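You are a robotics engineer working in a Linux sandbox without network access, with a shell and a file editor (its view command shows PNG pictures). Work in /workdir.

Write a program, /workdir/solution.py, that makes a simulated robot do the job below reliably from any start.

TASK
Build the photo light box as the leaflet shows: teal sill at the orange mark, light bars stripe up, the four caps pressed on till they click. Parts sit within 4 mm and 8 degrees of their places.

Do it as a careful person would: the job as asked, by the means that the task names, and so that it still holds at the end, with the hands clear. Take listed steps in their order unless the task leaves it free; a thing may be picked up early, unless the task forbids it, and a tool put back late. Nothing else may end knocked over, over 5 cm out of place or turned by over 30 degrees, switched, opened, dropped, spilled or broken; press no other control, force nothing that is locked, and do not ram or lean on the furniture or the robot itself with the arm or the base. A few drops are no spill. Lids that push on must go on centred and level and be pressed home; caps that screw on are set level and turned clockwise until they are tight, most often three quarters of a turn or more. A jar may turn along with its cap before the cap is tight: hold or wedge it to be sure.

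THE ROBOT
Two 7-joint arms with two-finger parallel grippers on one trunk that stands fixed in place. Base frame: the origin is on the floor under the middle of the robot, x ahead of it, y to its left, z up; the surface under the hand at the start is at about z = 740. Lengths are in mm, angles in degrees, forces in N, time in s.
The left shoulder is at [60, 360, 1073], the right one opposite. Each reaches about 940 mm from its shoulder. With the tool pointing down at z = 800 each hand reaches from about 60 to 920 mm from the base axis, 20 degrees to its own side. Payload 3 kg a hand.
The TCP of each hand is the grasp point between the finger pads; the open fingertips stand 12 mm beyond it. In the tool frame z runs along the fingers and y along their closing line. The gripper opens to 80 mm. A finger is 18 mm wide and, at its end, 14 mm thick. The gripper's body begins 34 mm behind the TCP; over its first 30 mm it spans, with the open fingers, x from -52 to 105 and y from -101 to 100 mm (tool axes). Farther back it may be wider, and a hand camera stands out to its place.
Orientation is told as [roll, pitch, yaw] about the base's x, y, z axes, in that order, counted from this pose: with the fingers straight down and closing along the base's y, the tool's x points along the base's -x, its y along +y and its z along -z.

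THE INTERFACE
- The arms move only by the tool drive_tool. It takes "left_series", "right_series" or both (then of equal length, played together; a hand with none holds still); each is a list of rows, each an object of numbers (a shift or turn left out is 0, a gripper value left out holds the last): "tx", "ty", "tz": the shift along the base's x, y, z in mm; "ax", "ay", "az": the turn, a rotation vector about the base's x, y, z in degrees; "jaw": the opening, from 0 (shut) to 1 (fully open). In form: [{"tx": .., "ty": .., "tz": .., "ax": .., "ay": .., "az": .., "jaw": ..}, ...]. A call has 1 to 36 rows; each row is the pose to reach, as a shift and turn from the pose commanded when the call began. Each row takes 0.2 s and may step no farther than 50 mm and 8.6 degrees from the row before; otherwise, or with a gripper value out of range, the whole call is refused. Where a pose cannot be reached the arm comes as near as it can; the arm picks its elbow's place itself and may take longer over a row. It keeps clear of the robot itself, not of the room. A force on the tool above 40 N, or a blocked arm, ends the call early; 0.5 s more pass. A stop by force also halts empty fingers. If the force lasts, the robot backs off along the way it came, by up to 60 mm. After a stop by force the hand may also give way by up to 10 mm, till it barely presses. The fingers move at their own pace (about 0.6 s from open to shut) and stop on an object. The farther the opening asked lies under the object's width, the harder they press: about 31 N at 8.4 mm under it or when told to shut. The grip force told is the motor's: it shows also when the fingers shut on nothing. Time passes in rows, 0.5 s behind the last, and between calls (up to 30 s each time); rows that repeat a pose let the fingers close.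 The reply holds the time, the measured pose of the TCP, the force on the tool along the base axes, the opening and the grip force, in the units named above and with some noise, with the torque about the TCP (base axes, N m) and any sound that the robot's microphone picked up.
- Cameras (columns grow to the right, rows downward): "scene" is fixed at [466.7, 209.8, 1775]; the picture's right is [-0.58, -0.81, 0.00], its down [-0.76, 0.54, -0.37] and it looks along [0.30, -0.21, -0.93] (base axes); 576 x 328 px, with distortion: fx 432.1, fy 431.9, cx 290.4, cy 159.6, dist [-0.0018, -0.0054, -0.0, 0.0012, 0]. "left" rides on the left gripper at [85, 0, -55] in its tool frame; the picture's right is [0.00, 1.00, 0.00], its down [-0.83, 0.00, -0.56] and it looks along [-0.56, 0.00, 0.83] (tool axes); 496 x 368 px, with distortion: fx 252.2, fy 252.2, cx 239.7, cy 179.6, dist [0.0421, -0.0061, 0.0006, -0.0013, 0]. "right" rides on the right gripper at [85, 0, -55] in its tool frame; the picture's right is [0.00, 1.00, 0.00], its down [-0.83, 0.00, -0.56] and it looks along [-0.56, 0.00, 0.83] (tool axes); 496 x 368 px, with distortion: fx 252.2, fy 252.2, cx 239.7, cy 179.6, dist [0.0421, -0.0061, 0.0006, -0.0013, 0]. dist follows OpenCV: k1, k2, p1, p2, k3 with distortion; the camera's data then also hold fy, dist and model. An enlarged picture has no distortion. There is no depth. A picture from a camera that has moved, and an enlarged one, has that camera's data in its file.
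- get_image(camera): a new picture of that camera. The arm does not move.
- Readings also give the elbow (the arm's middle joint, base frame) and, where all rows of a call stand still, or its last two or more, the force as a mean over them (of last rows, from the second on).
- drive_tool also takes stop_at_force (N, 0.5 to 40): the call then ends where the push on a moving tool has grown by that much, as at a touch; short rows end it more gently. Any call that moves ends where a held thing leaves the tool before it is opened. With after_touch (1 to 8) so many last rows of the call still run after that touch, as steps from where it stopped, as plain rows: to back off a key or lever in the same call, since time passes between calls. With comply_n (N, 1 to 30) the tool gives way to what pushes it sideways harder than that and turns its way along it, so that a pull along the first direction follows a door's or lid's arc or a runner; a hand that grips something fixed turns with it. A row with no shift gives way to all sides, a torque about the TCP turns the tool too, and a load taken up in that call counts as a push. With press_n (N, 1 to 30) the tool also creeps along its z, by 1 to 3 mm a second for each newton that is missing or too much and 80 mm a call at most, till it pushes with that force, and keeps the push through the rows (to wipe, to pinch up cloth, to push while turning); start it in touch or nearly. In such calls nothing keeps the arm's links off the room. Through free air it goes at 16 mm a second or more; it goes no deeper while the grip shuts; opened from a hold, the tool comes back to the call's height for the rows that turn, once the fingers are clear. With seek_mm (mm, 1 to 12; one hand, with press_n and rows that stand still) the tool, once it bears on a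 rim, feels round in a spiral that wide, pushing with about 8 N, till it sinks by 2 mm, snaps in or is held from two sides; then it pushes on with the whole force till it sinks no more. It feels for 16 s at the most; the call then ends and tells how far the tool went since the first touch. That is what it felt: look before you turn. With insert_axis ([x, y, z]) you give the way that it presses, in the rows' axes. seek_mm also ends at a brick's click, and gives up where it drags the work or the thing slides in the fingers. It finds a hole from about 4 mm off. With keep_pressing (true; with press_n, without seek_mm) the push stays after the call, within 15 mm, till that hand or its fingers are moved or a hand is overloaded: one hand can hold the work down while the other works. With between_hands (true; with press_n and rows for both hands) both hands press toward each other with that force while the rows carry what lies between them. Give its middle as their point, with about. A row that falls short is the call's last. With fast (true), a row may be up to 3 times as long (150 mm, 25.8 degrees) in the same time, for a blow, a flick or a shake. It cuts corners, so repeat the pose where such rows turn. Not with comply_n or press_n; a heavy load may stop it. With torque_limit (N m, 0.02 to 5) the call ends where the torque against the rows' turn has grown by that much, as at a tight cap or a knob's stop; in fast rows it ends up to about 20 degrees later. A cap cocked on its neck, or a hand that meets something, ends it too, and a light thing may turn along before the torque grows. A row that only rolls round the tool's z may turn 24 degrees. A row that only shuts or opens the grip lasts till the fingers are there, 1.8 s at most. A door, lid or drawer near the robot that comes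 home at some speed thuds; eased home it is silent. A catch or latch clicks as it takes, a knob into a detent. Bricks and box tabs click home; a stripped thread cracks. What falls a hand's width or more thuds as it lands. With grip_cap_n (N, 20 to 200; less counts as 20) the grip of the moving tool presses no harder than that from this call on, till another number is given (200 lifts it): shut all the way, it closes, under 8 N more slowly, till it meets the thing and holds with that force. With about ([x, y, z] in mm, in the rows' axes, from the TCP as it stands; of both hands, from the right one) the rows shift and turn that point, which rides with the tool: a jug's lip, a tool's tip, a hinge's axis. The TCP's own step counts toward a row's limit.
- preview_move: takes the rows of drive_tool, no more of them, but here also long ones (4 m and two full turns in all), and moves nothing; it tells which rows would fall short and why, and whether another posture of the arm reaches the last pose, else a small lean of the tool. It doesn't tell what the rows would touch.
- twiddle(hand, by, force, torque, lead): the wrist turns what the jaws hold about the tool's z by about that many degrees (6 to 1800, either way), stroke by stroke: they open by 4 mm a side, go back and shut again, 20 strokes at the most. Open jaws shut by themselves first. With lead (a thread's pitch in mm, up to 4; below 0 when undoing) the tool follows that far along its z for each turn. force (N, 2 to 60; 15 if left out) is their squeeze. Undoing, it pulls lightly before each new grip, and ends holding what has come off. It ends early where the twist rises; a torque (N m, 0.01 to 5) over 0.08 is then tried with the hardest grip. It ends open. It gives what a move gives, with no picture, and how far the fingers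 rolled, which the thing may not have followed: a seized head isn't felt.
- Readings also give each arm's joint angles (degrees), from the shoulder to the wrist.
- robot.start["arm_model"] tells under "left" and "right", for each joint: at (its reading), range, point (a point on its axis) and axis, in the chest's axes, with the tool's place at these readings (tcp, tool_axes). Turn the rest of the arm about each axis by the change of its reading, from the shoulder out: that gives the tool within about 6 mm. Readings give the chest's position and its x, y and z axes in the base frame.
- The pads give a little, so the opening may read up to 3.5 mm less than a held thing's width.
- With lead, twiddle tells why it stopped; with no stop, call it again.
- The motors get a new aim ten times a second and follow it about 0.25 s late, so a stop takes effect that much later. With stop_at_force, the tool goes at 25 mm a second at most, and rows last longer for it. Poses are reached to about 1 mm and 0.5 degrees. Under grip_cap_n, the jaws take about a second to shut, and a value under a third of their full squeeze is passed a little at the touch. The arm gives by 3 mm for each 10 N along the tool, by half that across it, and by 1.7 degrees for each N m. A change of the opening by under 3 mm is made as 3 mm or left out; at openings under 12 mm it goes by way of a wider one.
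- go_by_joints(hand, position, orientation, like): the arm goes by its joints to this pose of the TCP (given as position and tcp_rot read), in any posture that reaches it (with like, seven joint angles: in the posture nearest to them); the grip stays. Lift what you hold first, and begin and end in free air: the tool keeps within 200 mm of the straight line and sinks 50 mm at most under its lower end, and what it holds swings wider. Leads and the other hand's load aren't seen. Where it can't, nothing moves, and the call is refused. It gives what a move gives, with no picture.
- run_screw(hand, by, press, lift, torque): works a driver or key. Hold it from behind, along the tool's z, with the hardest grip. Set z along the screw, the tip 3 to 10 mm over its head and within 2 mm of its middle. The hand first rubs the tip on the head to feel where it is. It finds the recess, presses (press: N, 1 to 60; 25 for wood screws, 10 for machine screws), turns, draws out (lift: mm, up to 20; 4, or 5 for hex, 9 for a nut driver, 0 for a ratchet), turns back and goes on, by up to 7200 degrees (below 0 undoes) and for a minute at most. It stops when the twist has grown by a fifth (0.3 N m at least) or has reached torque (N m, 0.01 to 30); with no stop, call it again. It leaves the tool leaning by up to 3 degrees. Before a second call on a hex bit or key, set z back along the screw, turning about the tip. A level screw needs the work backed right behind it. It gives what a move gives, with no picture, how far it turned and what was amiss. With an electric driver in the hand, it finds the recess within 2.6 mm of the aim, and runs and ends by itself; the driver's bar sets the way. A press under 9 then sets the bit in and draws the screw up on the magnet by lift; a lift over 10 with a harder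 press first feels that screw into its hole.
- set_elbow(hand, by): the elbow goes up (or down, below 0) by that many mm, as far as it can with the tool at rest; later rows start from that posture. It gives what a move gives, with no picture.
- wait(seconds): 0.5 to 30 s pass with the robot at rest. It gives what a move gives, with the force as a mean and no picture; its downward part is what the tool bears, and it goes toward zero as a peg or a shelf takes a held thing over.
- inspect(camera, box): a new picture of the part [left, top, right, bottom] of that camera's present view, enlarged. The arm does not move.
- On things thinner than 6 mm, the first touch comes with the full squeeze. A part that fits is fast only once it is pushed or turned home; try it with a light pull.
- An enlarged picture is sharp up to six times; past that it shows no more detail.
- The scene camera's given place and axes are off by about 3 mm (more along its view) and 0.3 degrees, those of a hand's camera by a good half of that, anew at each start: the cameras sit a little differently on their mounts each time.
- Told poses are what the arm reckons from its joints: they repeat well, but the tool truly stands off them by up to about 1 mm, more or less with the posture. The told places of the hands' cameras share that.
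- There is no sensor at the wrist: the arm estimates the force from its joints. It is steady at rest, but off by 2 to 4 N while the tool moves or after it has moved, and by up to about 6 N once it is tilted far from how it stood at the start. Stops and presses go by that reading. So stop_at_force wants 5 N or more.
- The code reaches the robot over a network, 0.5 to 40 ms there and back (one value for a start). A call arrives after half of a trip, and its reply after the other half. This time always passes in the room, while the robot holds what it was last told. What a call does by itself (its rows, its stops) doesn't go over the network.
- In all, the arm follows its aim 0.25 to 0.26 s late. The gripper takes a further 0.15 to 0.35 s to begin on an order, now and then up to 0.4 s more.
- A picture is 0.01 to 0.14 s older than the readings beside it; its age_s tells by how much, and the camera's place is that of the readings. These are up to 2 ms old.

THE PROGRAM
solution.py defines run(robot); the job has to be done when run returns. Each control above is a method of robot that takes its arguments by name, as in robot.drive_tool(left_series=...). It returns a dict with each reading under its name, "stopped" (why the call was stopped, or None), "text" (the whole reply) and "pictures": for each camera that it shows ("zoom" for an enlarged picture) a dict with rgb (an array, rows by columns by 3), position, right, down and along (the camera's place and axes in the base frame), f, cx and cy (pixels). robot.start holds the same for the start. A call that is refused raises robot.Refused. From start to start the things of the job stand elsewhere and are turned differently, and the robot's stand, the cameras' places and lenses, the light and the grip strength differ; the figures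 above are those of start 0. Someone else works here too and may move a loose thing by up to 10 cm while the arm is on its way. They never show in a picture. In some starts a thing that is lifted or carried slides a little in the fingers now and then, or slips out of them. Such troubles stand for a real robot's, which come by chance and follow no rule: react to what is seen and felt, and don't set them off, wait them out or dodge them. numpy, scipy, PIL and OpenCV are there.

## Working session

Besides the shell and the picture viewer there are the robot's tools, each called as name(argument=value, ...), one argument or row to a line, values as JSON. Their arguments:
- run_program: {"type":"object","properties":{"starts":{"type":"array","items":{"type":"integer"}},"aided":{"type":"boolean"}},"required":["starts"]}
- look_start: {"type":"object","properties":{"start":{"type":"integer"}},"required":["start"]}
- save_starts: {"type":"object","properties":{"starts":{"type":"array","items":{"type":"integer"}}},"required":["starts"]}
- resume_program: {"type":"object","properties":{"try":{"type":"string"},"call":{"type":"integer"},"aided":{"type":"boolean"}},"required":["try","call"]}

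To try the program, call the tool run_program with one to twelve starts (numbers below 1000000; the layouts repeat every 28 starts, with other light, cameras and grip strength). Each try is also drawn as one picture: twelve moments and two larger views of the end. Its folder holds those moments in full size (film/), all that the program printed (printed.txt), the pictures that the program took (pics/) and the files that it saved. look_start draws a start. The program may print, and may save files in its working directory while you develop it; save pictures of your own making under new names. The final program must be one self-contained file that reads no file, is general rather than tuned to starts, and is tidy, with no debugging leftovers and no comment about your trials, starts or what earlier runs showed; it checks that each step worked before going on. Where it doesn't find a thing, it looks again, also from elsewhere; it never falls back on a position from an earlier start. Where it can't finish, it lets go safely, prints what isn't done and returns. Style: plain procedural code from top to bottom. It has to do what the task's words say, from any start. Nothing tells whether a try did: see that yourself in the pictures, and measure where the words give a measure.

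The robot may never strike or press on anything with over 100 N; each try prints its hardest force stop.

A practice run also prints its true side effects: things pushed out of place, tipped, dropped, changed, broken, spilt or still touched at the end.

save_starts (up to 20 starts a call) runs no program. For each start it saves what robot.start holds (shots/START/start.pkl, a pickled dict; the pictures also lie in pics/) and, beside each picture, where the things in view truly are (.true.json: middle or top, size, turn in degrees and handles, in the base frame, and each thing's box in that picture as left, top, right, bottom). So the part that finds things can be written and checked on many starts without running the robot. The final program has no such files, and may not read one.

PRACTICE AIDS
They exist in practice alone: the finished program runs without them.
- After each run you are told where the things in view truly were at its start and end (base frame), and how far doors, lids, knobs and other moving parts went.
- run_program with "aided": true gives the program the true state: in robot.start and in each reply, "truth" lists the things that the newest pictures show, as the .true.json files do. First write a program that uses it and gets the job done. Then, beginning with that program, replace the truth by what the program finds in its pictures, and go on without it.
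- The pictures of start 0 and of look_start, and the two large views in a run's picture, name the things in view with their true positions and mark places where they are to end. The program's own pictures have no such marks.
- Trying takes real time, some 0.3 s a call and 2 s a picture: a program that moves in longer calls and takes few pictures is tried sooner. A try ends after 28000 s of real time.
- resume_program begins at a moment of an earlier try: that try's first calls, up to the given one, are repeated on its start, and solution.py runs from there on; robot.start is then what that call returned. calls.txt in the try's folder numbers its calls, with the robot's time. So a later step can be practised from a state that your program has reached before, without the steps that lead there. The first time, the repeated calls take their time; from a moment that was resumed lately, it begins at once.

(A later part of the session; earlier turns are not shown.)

```bash
cd /workdir; cat src/c_fit.py src/d_arm.py
```

```text
# ---------------------------------------------------------------- fitting edges to pictures

def project(view, points):
    q = (np.asarray(points, float) - view["eye"][:3, 3]) @ view["eye"][:3, :3]
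    depth = np.maximum(q[..., 2], 1e-3)
    x, y = np.clip(q[..., 0] / depth, -3, 3), np.clip(q[..., 1] / depth, -3, 3)
    if view["dist"] is not None:
        k1, k2, p1, p2, k3 = view["dist"]
        r = np.minimum(x * x + y * y, 2)
        s = 1 + r * (k1 + r * (k2 + r * k3))
        x, y = x * s + 2 * p1 * x * y + p2 * (r + 2 * x * x), y * s + p1 * (r + 2 * y * y) + 2 * p2 * x * y
    return np.stack([x * view["f"] + view["cx"], y * view["f"] + view["cy"]], -1)


def inside(view, pixels, border):
    size = np.array(view["image"].shape[1::-1])
    return ((pixels > border) & (pixels < size - 1 - border)).all(-1)


def sample(image, pixels):
    pixels = pixels.astype(np.float32)
    return cv2.remap(image, pixels[..., 0], pixels[..., 1], cv2.INTER_LINEAR, borderMode=cv2.BORDER_REPLICATE)


def slopes(view, blur):
    """The picture's colour gradients along its rows and columns at that scale."""
    blur = round(float(np.clip(blur, 0.7, 5)) * 2 + 0.01) / 2
    if blur not in view:
        image = cv2.GaussianBlur(view["image"], (0, 0), blur)
        view[blur] = [cv2.Sobel(image, cv2.CV_32F, a, 1 - a, ksize=1) * (blur + 0.5) for a in (1, 0)]
    return view[blur]


def edge_strength(view, blur, pixels, across):
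    """The step in colour at these pixels, taken across each point's edge."""
    gx, gy = slopes(view, blur)
    return norm(sample(gx, pixels) * across[:, None, None, 0] + sample(gy, pixels) * across[:, None, None, 1])


def edge_points(view, outline, T):
    """The visible points of an outline: their pixels, normals and motion with the pose."""
    eye = view["eye"][:3, 3]
    rows, own = outline(put(inv(T), eye))
    world = put(T, rows[:, :3])
    pixels = project(view, world)
    keep = inside(view, pixels, 4)
    keep[keep] = ~(hidden(eye, world[keep], moved(T, own), -0.2) | hidden(eye, world[keep], view["cover"], 0.8))
    rows, pixels = rows[keep], pixels[keep]
    along = project(view, put(T, rows[:, :3] + 0.01 * rows[:, 3:])) - pixels
    along /= np.maximum(norm(along), 1e-9)[:, None]
    motion = np.stack([project(view, put(T @ pose(d[:3], d[3:]), rows[:, :3])) - pixels
                       for d in 0.01 * np.eye(6)], -1) * 100
    scale = view["f"] / np.median(norm(world[keep] - eye)) if keep.any() else 1.0
    return dict(view=view, rows=rows, pixels=pixels, along=along, across=along[:, ::-1] * (-1, 1), motion=motion, scale=scale)


def nearest_edges(points, reach):
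    """For each point, how far across its edge the picture's edge lies, and how clear that is."""
    reach = max(reach * points["scale"], 2.0)
    steps = np.arange(-np.ceil(reach) - 1, np.ceil(reach) + 1.1, 0.5)
    line = points["pixels"][:, None] + steps[None, :, None] * points["across"][:, None]
    stride = max(0.4 * points["scale"], 1.0) * points["along"][:, None]
    strength = sum(edge_strength(points["view"], 0.12 * points["scale"], line + k * stride, points["across"])
                   for k in (-1, 0, 1)) / 3
    before, middle, after = strength[:, :-2], strength[:, 1:-1], strength[:, 2:]
    merit = np.sqrt(middle) * ((middle >= before) & (middle > after)) / (1 + (steps[1:-1] / reach) ** 2)
    pick = np.arange(len(merit)), merit.argmax(1)
    bend = np.minimum(before[pick] - 2 * middle[pick] + after[pick], -1e-6)
    offset = steps[1:-1][pick[1]] + 0.25 * np.clip((before[pick] - after[pick]) / bend, -1, 1)
    return offset, np.clip((middle[pick] - 6) / 24, 0, 1) * (merit[pick] > 0)


def refine(views, outline, guess, spread, change, reaches):
    """Improves a change of pose by robust least squares; also gives the share of edges that agree."""
    for reach in reaches:
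        normal = np.diag(1 / np.maximum(spread, 1e-4) ** 2)
        pull = -normal @ change
        weight = count = 0.0
        for view in views:
            points = edge_points(view, outline, guess @ pose(change[:3], change[3:]))
            if not len(points["pixels"]):
                continue
            offset, clear = nearest_edges(points, reach)
            slope = np.einsum("ni,nij->nj", points["across"], points["motion"])
            noise = max(0.5, 0.12 * points["scale"])
            w = clear / (1 + (offset / max(noise, 0.35 * reach * points["scale"])) ** 2) / (2.5 * noise) ** 2
            normal += slope.T @ (slope * w[:, None])
            pull += slope.T @ (offset * w)
            weight += (clear * np.exp(-0.5 * (offset / (1.8 * noise)) ** 2)).sum()
            count += len(offset)
        change = change + np.linalg.solve(normal, pull)
    return change, weight / max(count, 12, 25 * len(views) - 25)


def about(outline, pivot):
    """The same outline, told in a frame that stands at the pivot."""
    back = inv(pivot)

    def turned(eye):
        rows, solids = outline(put(pivot, eye))
        return np.c_[put(back, rows[:, :3]), rows[:, 3:] @ back[:3, :3].T], moved(back, solids)
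    return turned


def fit(views, outline, guess, spread, search=None, pivot=np.eye(4)):
    """The pose near a guess at which an outline matches the pictures best.

    spread: how far the guess may be off (mm and degrees, in the pivot's axes); search: the same for a wider,
    coarse search that comes first. Gives the pose and the share of edges that agree.
    """
    spread, outline, guess = np.array(spread, float), about(outline, pivot), guess @ pivot
    starts = [np.zeros(6)]
    if search is not None:
        search = np.array(search, float)
        sets = [p for p in (edge_points(v, outline, guess) for v in views) if len(p["pixels"])]
        random = np.random.default_rng(0)
        tries, size = random.uniform(-1, 1, (3000, 6)) * search, search / 8
        for blur in (0.7, 0.4, 0.25):
            score = np.zeros(len(tries))
            for p in sets:
                some = slice(None, None, len(p["pixels"]) // 120 + 1)
                pixels = p["pixels"][some, None] + np.einsum("nij,kj->nki", p["motion"][some], tries)
                strength = edge_strength(p["view"], blur * p["scale"], pixels, p["across"][some])
                score += (strength / (strength + 40)).sum(0) * some.step
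            starts = []
            for candidate in tries[np.argsort(-score)[:400]]:
                if len(starts) < 5 and all((np.abs(candidate - s) > search / 6).any() for s in starts):
                    starts.append(candidate)
            tries = np.repeat(starts, 200, 0) + random.normal(size=(200 * len(starts), 6)) * size
            size = size / 2.5
        spread = np.maximum(spread, search)
    results = [refine(views, outline, guess, spread, s, (1.2, 0.8, 0.6)) for s in starts]
    change = max(results, key=lambda r: r[1])[0]
    change, support = refine(views, outline, guess, spread, change, (0.5, 0.4, 0.4))
    return guess @ pose(change[:3], change[3:]) @ inv(pivot), support


# ---------------------------------------------------------------- the arms

HANDS = ("left", "right")
SIDE = dict(left=1, right=-1)
DOWN = pose(turn=(0, 180, 0))           # the tool pointing down, its camera on the -x side
PAD = 3.2                               # the middle of the pads lies so far beyond the TCP
PAD_TIP = 8.8                           # and the fingertips so far beyond that
STRETCH_LIMIT = 712.0                   # from shoulder to wrist
TWIST_LIMIT = 158.0                     # the last joint, from the middle of its range
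PALM = [block(23, 103, (-34, -60)), block(32, 103, (-60, -104)), block((-53, -30), 16, (-44, -84)),
        (pose((94, 0, -67), (0, -34, 0)), np.array([13.0, 14, 13]), False),
        (pose((56, 0, -84), (0, -22, 0)), np.array([32.0, 7, 6]), False),
        block(45, 45, (-104, -255)), block(28, 92, (-104, -160))]

S = SimpleNamespace()                   # what is known of the robot and the things in this run


class Trouble(Exception):
    """A step did not work out."""


def act(name, **arguments):
    try:
        reply = getattr(S.robot, name)(**arguments)
    except S.robot.Refused as refusal:
        raise Trouble(f"{name} was refused: {refusal}") from None
    if "left_position" in reply:
        S.now = reply
    S.heard += [text for text in reply["text"].splitlines() if text.startswith("heard")]
    return reply


def tool(hand):
    T = pose(S.now[hand + "_position"])
    T[:3, :3] = Rotation.from_euler("xyz", S.now[hand + "_tcp_rot"], degrees=True).as_matrix()
    return T @ DOWN


def opening(hand):
    return S.now[hand + "_grip_width"]


def other_hand(hand):
    return HANDS[hand == "left"]


def thickness(part, in_hand):
    """How thick the part is between the pads."""
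    half = KINDS[part.kind].solids[0][1]
    return 2 * half[np.abs(in_hand[1, :3]).argmax()] if part.kind in SLABS + BEAMS else KINDS[part.kind].width


def holding(hand, in_hand=None):
    return opening(hand) > max(thickness(S.held, S.held.in_hand if in_hand is None else in_hand) - 4, 1)


def finger_solids(width):
    return [solid for s in SIGNS for solid in (
        block(9.5, (s * (width / 2 - 1), s * (width / 2 + 14.5)), (-6, 12)),
        block(11, (s * (width / 2 + 5), s * (width / 2 + 21)), (-6, -16)),
        block(11, (s * (width / 2 + 8), s * (width / 2 + 27)), (-16, -34)))]


def posture(hand, tools):
    """For tool poses, with the elbow up: the arm's stretch, the last joint's twist, the wrist and the forearm."""
    z = tools[:, :3, 2]
    hub = tools[:, :3, 3] - 207 * z - S.shoulder[hand]
    forearm = unit(hub)
    for _ in range(3):
        outward = unit(forearm - dot(forearm, z) * z)
        wrist = hub - 88 * outward
        span, way = norm(wrist), unit(wrist)
        dip = np.arccos(np.clip((393 ** 2 + span ** 2 - 327 ** 2) / (786 * span), -1, 1))[:, None] + 0.21
        forearm = np.cos(dip) * way + np.sin(dip) * unit(way[:, 2:] * way - UP)
    x = tools[:, :3, 0]
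    twist = np.degrees(np.arctan2(dot(np.cross(outward, x), z), -dot(outward, x)))[:, 0]
    return span, wrap(twist + 45 * SIDE[hand]), wrist + S.shoulder[hand], way


def arm_boxes(hand, tools, solids):
    """The boxes of the solids that ride on the tool, and of the wrist and forearm, at these tool poses."""
    _, _, wrist, way = posture(hand, tools)
    link = np.tile(np.eye(4), (len(tools), 1, 1))
    along = unit(way - 0.2 * UP)
    across = unit(np.cross(UP, along))
    link[:, :3] = np.stack([along, across, np.cross(along, across), wrist - 90 * along], -1)
    poses = np.concatenate([tools[:, None] @ np.array([s[0] for s in solids]), link[:, None]], 1)
    return poses, np.array([s[1] for s in solids] + [(155, 75, 58)])


def part_solids(leave_out=()):
    return [solid for part in S.parts if not (part.lost or any(part is other for other in (S.held, *leave_out)))
            for solid in moved(part.at, KINDS[part.kind].solids)]


def carried(hand):
    return moved(S.held.in_hand, KINDS[S.held.kind].solids) if S.held and hand == S.busy else []


def clearance(hand, tools, width, load=(), leave_out=()):
    """How far the arm and its load stay from everything else at each of these tool poses."""
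    other = other_hand(hand)
    poses, halves = arm_boxes(other, (parking(other) if other == S.busy else tool(other))[None], PALM)
    room = S.furniture + part_solids(leave_out) + [(at, half + 15, False) for at, half in zip(poses[0], halves)]
    return gaps(*arm_boxes(hand, np.array(tools), PALM + finger_solids(width) + list(load)), room)


def in_reach(hand, tools, spare=0.0):
    span, twist, _, _ = posture(hand, np.array(tools))
    return (span < STRETCH_LIMIT - spare) & (np.abs(twist) < TWIST_LIMIT - spare)


def drawn_in(hand, T):
    """The pose, shifted toward the shoulder as far as it takes to be well in reach."""
    inward = pose(4 * unit((S.shoulder[hand] - T[:3, 3]) * (1, 1, 0)))
    while posture(hand, T[None])[0][0] > STRETCH_LIMIT - 8:
        T = inward @ T
    return T


def coordinates(hand, T):
    """Place, tilt and yaw of a tool pose; the yaw is counted the way that the wrist can turn."""
    axis = np.cross(-UP, T[:3, 2])
    tilt = unit(axis) * np.degrees(np.arctan2(norm(axis), -T[2, 2]))
    _, twist, _, way = posture(hand, T[None])
    about = np.degrees(np.arctan2(way[0, 1], way[0, 0])) + twist[0] - 45 * SIDE[hand]
    return np.r_[T[:3, 3], tilt[:2], about + wrap(yaw_of(pose(turn=-tilt) @ T @ DOWN) - about)]


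def between(hand, start, end, step, eased=True):
    """Tool poses from start to end, at most step mm apart."""
    a, b = coordinates(hand, start), coordinates(hand, end)
    rows = max(norm(b[:3] - a[:3]) / step, (norm(b[3:5] - a[3:5]) + abs(b[5] - a[5])) / min(8, step), 0.5)
    count = int(np.ceil(rows * 1.3 if eased else rows))
    t = np.arange(1, count + 1) / count
    t = t - 0.045 * np.sin(2 * np.pi * t) if eased else t
    return [pose(c[:3], (c[3], c[4], 0)) @ flat((0, 0, 0), c[5]) @ DOWN for c in a + t[:, None] * (b - a)]


def drive(hand, poses, **options):
    """Takes the tool through the poses; tells why it stopped early, if it did."""
    start = tool(hand)
    for first in range(0, len(poses), 36):
        rows = [dict(zip(("tx", "ty", "tz", "ax", "ay", "az"),
                         map(float, np.r_[T[:3, 3] - start[:3, 3], turn_of(T @ inv(start))])))
                for T in poses[first:first + 36]]
        reply = act("drive_tool", **{hand + "_series": rows}, **options)
        if S.held and not holding(S.busy):
            raise Trouble(f"the {S.held.kind} slipped out of the fingers")
        if reply["stopped"]:
            return reply["stopped"]
        start = poses[first:first + 36][-1]
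    return None


def shift(hand, by, step, **options):
    start = tool(hand)
    return drive(hand, between(hand, start, pose(by) @ start, step, eased=False), **options)


def rest():
    act("wait", seconds=0.5)


def set_opening(hand, width):
    act("drive_tool", **{hand + "_series": [dict(jaw=float(np.clip(width / 80, 0, 1)))] * 2})


def follow(hand, stops, step):
    """Moves through free air by way of these poses."""
    poses = [tool(hand)]
    for stop in stops:
        poses += between(hand, poses[-1], stop, step) + [stop]
    stopped = drive(hand, poses[1:])
    if stopped:
        raise Trouble(f"the {hand} arm was stopped: {stopped}")
    if norm(tool(hand)[:3, 3] - stops[-1][:3, 3]) > 12 or norm(turn_of(inv(stops[-1]) @ tool(hand))) > 4:
        raise Trouble(f"the {hand} arm fell short")


def route(hand, goal):
    """The poses by way of which the hand gets to the goal with room to spare."""
    start, width, load = tool(hand), opening(hand), carried(hand)
    ends = clearance(hand, [start, goal], width, load)
    options = [[goal]]
    for height in np.arange(max(start[2, 3], goal[2, 3]), 1200, 30):
        over = [drawn_in(hand, raised(T, height - T[2, 3])) for T in (start, goal)]
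        options.append([over[0], over[1], goal])
    best, least = None, -np.inf
    for stops in options:
        poses = [start]
        for stop in stops:
            poses += between(hand, poses[-1], stop, 12, eased=False)
        poses = np.array(poses)
        wanted = np.full(len(poses), 22.0)
        for end, gap in zip((start, goal), ends):
            aside = norm(poses[:, :2, 3] - end[:2, 3]) + 2 * norm(poses[:, :3, 0] - end[:3, 0]) * 50
            wanted = np.minimum(wanted, gap - 1.5 + 0.25 * aside)
        spare = (clearance(hand, poses, width, load) - wanted).min()
        spare = min(spare, STRETCH_LIMIT + 4 - posture(hand, poses[1:])[0].max())
        if spare > least:
            best, least = stops, spare
        if spare >= 0:
            break
    if least < -12:
        raise Trouble(f"the {hand} hand has no free way")
    return best


def parking(hand):
    return flat(S.shoulder[hand], 15 * SIDE[hand]) @ pose((590, 0, 0)) @ DOWN


def twisted(hand):
    return abs(S.now[hand + "_joint angles"][2]) > 25


def park(hand):
    """Takes a hand out of the way, and sets its arm upright again."""
    follow(hand, route(hand, parking(hand)), 42)
    if twisted(hand):
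        act("go_by_joints", hand=hand, position=[float(v) for v in parking(hand)[:3, 3]],
            orientation=[0, 0, 15 * SIDE[hand]], like=[-15, 12, 0, 105, 0, 62, 0])
    if hand == S.busy:
        S.busy = None


def travel(hand, goal):
    if S.busy == other_hand(hand):
        park(S.busy)
    S.busy = hand
    follow(hand, route(hand, goal), 30 if S.held else 42)


def align(hand, goal, points, tolerance):
    """Creeps up on a tool pose till these points of the tool are level with their places to the tolerance."""
    for attempt in range(10):
        now = tool(hand)
        error = put(goal, points) - put(now, points)
        turn = turn_of(goal @ inv(now))
        if norm(error[:, :2]).max() < tolerance * (1 + attempt / 8) and abs(error[:, 2].mean()) < 1 and norm(turn) < 0.7:
            return
        middle = put(now, points).mean(0)
        turn = turn * (1 if norm(turn) > 0.45 else UP * (len(points) > 1))
        step = pose(middle + error.mean(0), turn) @ pose(-middle) @ now
        if drive(hand, between(hand, now, step, 10, eased=False) + [step]):
            raise Trouble(f"the {hand} arm was stopped while lining up")
```

```bash
cd /workdir; cat src/e_look.py
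```

```text
# ---------------------------------------------------------------- looking

MOUNT = pose((85, 0, -55), (0, -33.82, 0)) @ flat((0, 0, 0), 90)       # a hand's camera in the tool frame
FINGER_EDGES = np.vstack([rows for s in SIGNS for rows in (
    line((9, s * 9.45, -4.5), (9, s * 9.45, 7.5), 12), line((9, s * 3, 9.5), (9, s * 9.5, 9.5), 6),
    line((-9, s * 3, -5.6), (-9, s * 9, -5.6), 6), line((9, s * 3, -5.6), (9, s * 9, -5.6), 6))])
ON_TABLE = np.array([1.0, 1, 0, 0, 0, 1])


def as_view(shot):
    eye = pose(shot["position"])
    eye[:3, :3] = Rotation.from_matrix(np.c_[shot["right"], shot["down"], shot["along"]]).as_matrix()
    return dict(image=shot["rgb"].astype(np.float32), eye=eye, f=shot["f"], cx=shot["cx"], cy=shot["cy"],
                dist=shot.get("dist"))


def foreseen(hand, T):
    """The view that the hand's camera has at that tool pose."""
    return dict(S.lens[hand], eye=T @ S.mount[hand])


def cover(hand, T, subjects):
    """All that may hide the subjects from the hand's camera at that tool pose."""
    load = [] if any(part is S.held for part in subjects) else carried(hand)
    return S.holders + part_solids(subjects) + moved(T, finger_solids(opening(hand)) + load)


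def picture(hand, subjects, points=None, margin=0.0):
    """A new picture of some parts, enlarged as far as these points and a margin about them allow."""
    view = foreseen(hand, tool(hand))
    size = np.array(view["image"].shape[1::-1])
    low, high = np.zeros(2), size * 1.0
    if points is not None:
        pixels = project(view, points)
        border = margin * view["f"] / norm(points - view["eye"][:3, 3])[:, None]
        low, high = np.clip((pixels - border).min(0), 0, size), np.clip((pixels + border).max(0), 0, size)
    half = size / 2 * np.clip(((high - low) / size).max(), 1 / 6, 1)
    if half[0] > 0.45 * size[0]:
        view = as_view(act("get_image", camera=hand)["pictures"][hand])
    else:
        middle = np.clip((low + high) / 2, half, size - half)
        box = [int(v) for v in np.r_[middle - half, middle + half].round()]
        view = as_view(act("inspect", camera=hand, box=box)["pictures"]["zoom"])
    T = view["eye"] @ inv(MOUNT)
    T[:3, 3] = S.now[hand + "_position"]
    return dict(view, tool=T, eye=T @ S.mount[hand], opening=opening(hand), cover=cover(hand, T, subjects))


def corners(solids, grow=0.0):
    signs = np.array([(i, j, k) for i in SIGNS for j in SIGNS for k in SIGNS])
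    return np.vstack([put(at, signs * (half + grow)) for at, half, _ in solids])


def viewpoint(hand, near, points, subjects, slab=None, shun=None):
    """A tool pose near the given one and turned alike, from which most of the points are to be seen.

    slab: the pose of a thin plate that must not be seen edge on; shun: a pose to keep well aside from.
    """
    steps = (0, -30, 30, -60, 60, -100, 100)
    shifts = np.array([(x, y, z) for x in steps for y in steps for z in (0, 25, 50, 90)], float)
    shifts = shifts[np.argsort(norm(shifts), kind="stable")]
    poses = np.array([pose(s + S.attempt % 3 * np.array([-8, 8, 12])) @ near for s in shifts])
    usable = in_reach(hand, poses, 2) & (clearance(hand, poses, opening(hand), carried(hand)) > 10)
    if slab is not None:
        usable &= np.abs((inv(slab) @ poses @ S.mount[hand])[:, 1, 3]) > 25
    if shun is not None:
        ray = unit(points.mean(0) - (shun @ S.mount[hand])[:3, 3])
        usable &= norm(np.cross(poses[:, :3, 3] - shun[:3, 3], ray)) > 55
    best, most = None, -np.inf
    for T, length in zip(poses[usable], norm(shifts[usable])):
        if 1 - length / 400 < most:
            break
        view = foreseen(hand, T)
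        seen = inside(view, project(view, points), 18)
        seen[seen] = ~hidden(view["eye"][:3, 3], points[seen], cover(hand, T, subjects), 1.5)
        if seen.mean() - length / 400 > most:
            best, most = T, seen.mean() - length / 400
    if best is None:
        raise Trouble(f"the {hand} hand has no place to look from")
    return best


def nearest_hand(point):
    return min(S.hands, key=lambda hand: norm(point - S.shoulder[hand]))


def heading(hand, point):
    return np.degrees(np.arctan2(*(point - S.shoulder[hand])[1::-1]))


def overlook(point, turn, back=110, height=340):
    """Takes a hand, turned by that much, to where it sees the table about a point from well above."""
    hand = S.busy if S.held else nearest_hand(point)
    facing = flat(point * (1, 1, 0), heading(hand, point) - turn * SIDE[hand])
    travel(hand, drawn_in(hand, facing @ pose((-back, 0, TABLE + height)) @ DOWN))
    if opening(hand) < 75 and not S.held:
        set_opening(hand, 80)
    rest()
    return hand


# ---------------------------------------------------------------- finding the things

def colour_mask(view, name):
    image = cv2.GaussianBlur(view["image"], (0, 0), 0.7)
    bright = image[image.min(2) >= np.percentile(image.min(2), 97)].mean(0)
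    hue, strength, light = cv2.split(cv2.cvtColor(image * (bright.mean() / bright).astype(np.float32) / 255,
                                                  cv2.COLOR_RGB2HSV))
    light = light / (bright.mean() / 255)
    return dict(base=(hue > 12) & (hue < 36) & (strength > 0.64) & (light > 0.45),
                rail=(hue > 188) & (hue < 232) & (strength > 0.36) & (light > 0.6 - 0.45 * (strength - 0.36)),
                bar=(hue > 43) & (hue < 70) & (strength > 0.42) & (light > 0.45),
                backdrop=(light < 0.33) & (hue > 150), diffuser=(strength < 0.14) & (light > 0.58),
                sill=(hue > 160) & (hue < 192) & (strength > 0.45),
                cap=(((hue < 9) & (strength > 0.45)) | ((hue > 338) & (strength > 0.27))) & (light > 0.2),
                plinth=(hue > 212) & (hue < 250) & (strength > 0.4) & (light < 0.65),
                roof=(strength < 0.14) & (light > 0.66))[name].astype(np.uint8)


def on_plane(view, pixels, z):
    lens = np.array([[view["f"], 0, view["cx"]], [0, view["f"], view["cy"]], [0, 0, 1]])
    dist = None if view["dist"] is None else np.array(view["dist"], float)
    rays = cv2.undistortPoints(np.array(pixels, float).reshape(-1, 1, 2), lens, dist)[:, 0]
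    rays = np.c_[rays, np.ones(len(rays))] @ view["eye"][:3, :3].T
    return view["eye"][:3, 3] + rays * ((z - view["eye"][2, 3]) / np.minimum(rays[:, 2:], -1e-3))


# The patch of colour that gives a part away: its height on the part and the ranges of its length and width.
PATCHES = dict(base=(DECK, (85, 120), (3, 45)), rail=(8, (150, 195), (14, 42)), bar=(10, (66, 95), (2, 14)),
               sill=(20, (115, 170), (1, 50)), cap=(9, (12, 36), (9, 27)), plinth=(22, (36, 68), (32, 60)),
               roof=(8, (150, 190), (108, 145)))
TILTS = dict(plinth=15, roof=3)         # how such a part leans where it lies over a tray's edge


def patches(view, name):
    """Rough poses for the parts of a kind, from the patches of their colour."""
    height, lengths, widths = PATCHES[name]
    found = []
    for contour in cv2.findContours(colour_mask(view, name), cv2.RETR_LIST, cv2.CHAIN_APPROX_NONE)[0]:
        if len(contour) >= 10:
            points = on_plane(view, contour, KINDS[name].rest + height)[:, :2]
            middle, (length, width), yaw = cv2.minAreaRect(points.astype(np.float32))
            if width > length:
                length, width, yaw = width, length, yaw + 90
            if lengths[0] < length < lengths[1] and widths[0] < width < widths[1]:
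                at = flat((*middle, KINDS[name].rest), yaw)
                if name == "base":
                    found += [at @ flat((0, s * (87 + width / 2), 0), s * 90) for s in SIGNS]
                else:
                    found.append(at)
    return found


def sightings(hand, view, name):
    """The poses at which the picture shows parts of a kind, the clearest first."""
    found = []
    for guess in patches(view, name):
        if hidden(view["eye"][:3, 3], guess[None, :3, 3], S.leaflet, 0)[0]:
            continue
        close = picture(hand, S.parts, corners(moved(guess, KINDS[name].solids)), 15)
        top = pose(PATCHES[name][0] * UP)
        search = np.array([8, 8, 0, 0, 0, 4 * (KINDS[name].turns < 24)])
        at, support = fit([close], KINDS[name].outline, guess, search + (0, 0, 2, 0, 0, 0), search)
        for yaw in range(0, 360, 45) if name in TILTS and support < 0.82 else ():
            tilted = guess @ top @ pose(-2 * UP, put(flat((0, 0, 0), yaw), (TILTS[name], 0, 0))) @ inv(top)
            search = np.array([5, 5, 2, TILTS[name] / 3, TILTS[name] / 3, search[5]])
            other, better = fit([close], KINDS[name].outline, tilted, search, search, top)
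            if better > support:
                at, support = other, better
        if support > 0.5 and all(norm(at[:2, 3] - other[:2, 3]) > 12 for _, other in found):
            found.append((support, at))
    return [at for _, at in sorted(found, key=lambda f: -f[0])]


def tray_outline(name):
    (x0, x1), (y0, y1) = TRAYS[name]["x"], TRAYS[name]["y"]
    return fixed([rectangle((x1 - x0) / 2 - 6, (y1 - y0) / 2 - 6, 0, (40, 40), 6, ((x0 + x1) / 2, (y0 + y1) / 2))])


def find_tray(hand, view, name):
    """A tray's pose, from the two parts in its first rests and from its rim."""
    beams = sorted(sightings(hand, view, name)[:2], key=lambda at: norm(at[:2, 3]))
    guesses = []
    for at in beams:
        at = flat((*at[:2, 3], FELT), yaw_of(at) + 90)
        at = at if at[:2, 0] @ at[:2, 3] > 0 else at @ flat((0, 0, 0), 180)
        guesses += [at @ pose((-x, -y, 0)) for _, x, y in TRAYS[name]["holds"][:2]]
    agreed = [a for a in guesses[:2] for b in guesses[2:] if norm(a[:3, 3] - b[:3, 3]) < 12]
    fits = [fit([view], tray_outline(name), guess, 2 * ON_TABLE, 3 * ON_TABLE) for guess in agreed or guesses]
    tray, support = max(fits, key=lambda f: f[1], default=(None, 0))
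    return tray if agreed or support > 0.55 else None


def add_part(name, at, lost=False):
    """Enters a part; its spread tells how far it may lie from where it is thought to be."""
    tilt, height = dict(plinth=(6, 3), roof=(3, 3)).get(name, (0.2, 0.4))
    spread = (6, 4, 0.4, 4.5, 0.2, 1.5) if name in SLABS else (6, 6, height, tilt, tilt, 1.5 * (KINDS[name].turns < 24))
    part = SimpleNamespace(kind=name, at=at, origin=at, spread=np.array(spread), lost=lost, in_hand=None, place=None)
    S.parts.append(part)
    return part


def add_tray(name, tray):
    """Enters a tray, its holders and the parts to be expected in them."""
    S.trays[name] = tray
    S.furniture += moved(tray, [block(TRAYS[name]["x"], TRAYS[name]["y"], (-8, 0.5))])
    for held, x, y in TRAYS[name]["holds"]:
        at = tray @ flat((x, y, 0), 90)
        S.holders += moved(at, holder_solids(held))
        S.furniture += moved(at, holder_solids(held))
        add_part(held, raised(at, KINDS[held].rest - FELT + S.base.at[2, 3] - TABLE))


def missing(part):
    part.lost = True
    return Trouble(f"the {part.kind} is not where it was")


def placed(*names):
    return [part for part in S.parts if part.kind in names and part.place is not None]


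def loose(name):
    return [part for part in S.parts if part.kind == name and part.place is None]


def tray_middle(name):
    return put(S.trays[name], (np.mean(TRAYS[name]["x"]), np.mean(TRAYS[name]["y"]), 0))


def survey():
    """Finds the base and the two trays, and from them where the leaflet stands."""
    for bearing in (20, -20, 50, -50, 0, 35, -35, 70, -70):
        hand = overlook(put(flat((0, 0, TABLE), bearing), (760, 0, 0)), 25 * S.attempt)
        view = picture(hand, S.parts)
        for name in TRAYS:
            tray = None if name in S.trays else find_tray(hand, view, name)
            if tray is not None:
                S.trays[name] = tray
        for at in sightings(hand, view, "base")[:1] if S.base is None else ():
            S.base = add_part("base", at)
        if S.base and len(S.trays) == 2:
            break
    else:
        raise Trouble("the base and the two trays were not all found")
    forward = unit(sum(tray[:3, 0] for tray in S.trays.values()))
    S.bench = flat((0, 0, TABLE), np.degrees(np.arctan2(forward[1], forward[0])))
    rims = put(inv(S.bench), corners([solid for name, tray in S.trays.items() for solid in moved(
        tray, [block(TRAYS[name]["x"], TRAYS[name]["y"], 0)])]))
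    S.front, S.back = rims[:, 0].min(), rims[:, 0].max()
    leaflet = S.bench @ pose((S.back + 10, 0, 0), (0, 28, 0))
    S.furniture += moved(leaflet, [block((0, 100), 900, (0, 340))])
    S.leaflet = moved(leaflet, [block((50, 100), 900, (0, 340))])
    S.hands = [hand for hand in HANDS if norm((S.base.at[:3, 3] - S.shoulder[hand])[:2]) < 900
               or any(hand == nearest_hand(tray_middle(name)) for name in TRAYS)]


def take_stock(name):
    """Looks at a tray once more, for its exact place and for the parts that lie loose on it."""
    wanted = TRAYS[name]["loose"]
    for turn in (0, 90, 45):
        hand = overlook(tray_middle(name), turn)
        view = picture(hand, S.parts)
        if not loose(name):
            tray = find_tray(hand, view, name)
            add_tray(name, S.trays[name] if tray is None else tray)
        for lying, count in wanted.items():
            for at in sightings(hand, view, lying) if len(loose(lying)) < count else ():
                if len(loose(lying)) < count and all(norm(part.at[:2, 3] - at[:2, 3]) > 14 for part in loose(lying)):
                    add_part(lying, at if lying in TILTS else flat((*at[:2, 3], S.base.at[2, 3] + 8), yaw_of(at)))
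        if all(len(loose(lying)) == count for lying, count in wanted.items()):
            return
    for lying, count in wanted.items():
        while len(loose(lying)) < count:
            add_part(lying, pose(tray_middle(name)), lost=True)


def calibrate(hand):
    """Finds how the hand's camera sits, from its own fingers and from the base seen from three sides."""
    looks = []
    for turn in (160, 80, 0):
        facing = flat(S.base.at[:3, 3], heading(hand, S.base.at[:3, 3]) - turn * SIDE[hand])
        travel(hand, drawn_in(hand, facing @ pose((-35, 0, 255)) @ DOWN))
        set_opening(hand, 80)
        view = picture(hand, [S.base], corners(moved(S.base.at, [block(95, 95, (DECK, DECK))])), 6)
        at, support = fit([view], KINDS["base"].outline, S.base.at, (8, 8, 6, 0.5, 0.5, 3), (10, 10, 5, 0, 0, 2))
        if support < 0.5 or any(norm(at[:2, 3] - T[:2, 3]) > 16 for _, _, T in looks):
            raise missing(S.base)
        looks.append((view, KINDS["base"].outline, at))
    rows = FINGER_EDGES + np.sign(FINGER_EDGES) * (0, opening(hand) / 2, 0, 0, 0, 0)
    views = [dict(picture(hand, [], put(tool(hand), rows[s * rows[:, 1] > 0, :3]), 8), cover=[]) for s in SIGNS]
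    at, support = fit(views, fixed([rows]), views[0]["tool"], (4, 4, 4, 0.4, 0.4, 0.4), (5, 5, 5, 0, 0, 0))
    looks += [(view, fixed([rows]), at) for view in views if support > 0.4]
    matches = []
    for index, (view, outline, at) in enumerate(looks):
        points = edge_points(view, outline, at)
        offset, clear = nearest_edges(points, 0.4)
        matches.append((view, points["rows"], points["pixels"] + offset[:, None] * points["across"], points["across"],
                        np.sqrt(clear) / max(points["scale"] / 4, 1), index < 3))

    def misfit(x):
        base = flat((*looks[2][2][:2, 3], TABLE), yaw_of(looks[2][2])) @ pose(x[6:9], x[9:12])
        errors = [x / np.r_[3, 3, 3, 0.3, 0.3, 0.3, 9, 9, 1.5, 0.2, 0.2, 3, np.full(9, 0.2)]]
        for index, (view, rows, pixels, across, weight, on_base) in enumerate(matches):
            at = pose(x[12 + 3 * index:15 + 3 * index]) @ base if on_base else view["tool"]
            seen = project(dict(view, eye=view["tool"] @ MOUNT @ pose(x[:3], x[3:6])), put(at, rows[:, :3]))
            error = dot(seen - pixels, across)[:, 0] * weight
            errors.append(error / np.sqrt(1 + np.abs(error)))
        return np.concatenate(errors), base

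    x = least_squares(lambda x: misfit(x)[0], np.zeros(21)).x
    S.mount[hand] = MOUNT @ pose(x[:3], x[3:6])
    base = misfit(x)[1]
    S.base.at = flat(base[:3, 3], yaw_of(base))
```

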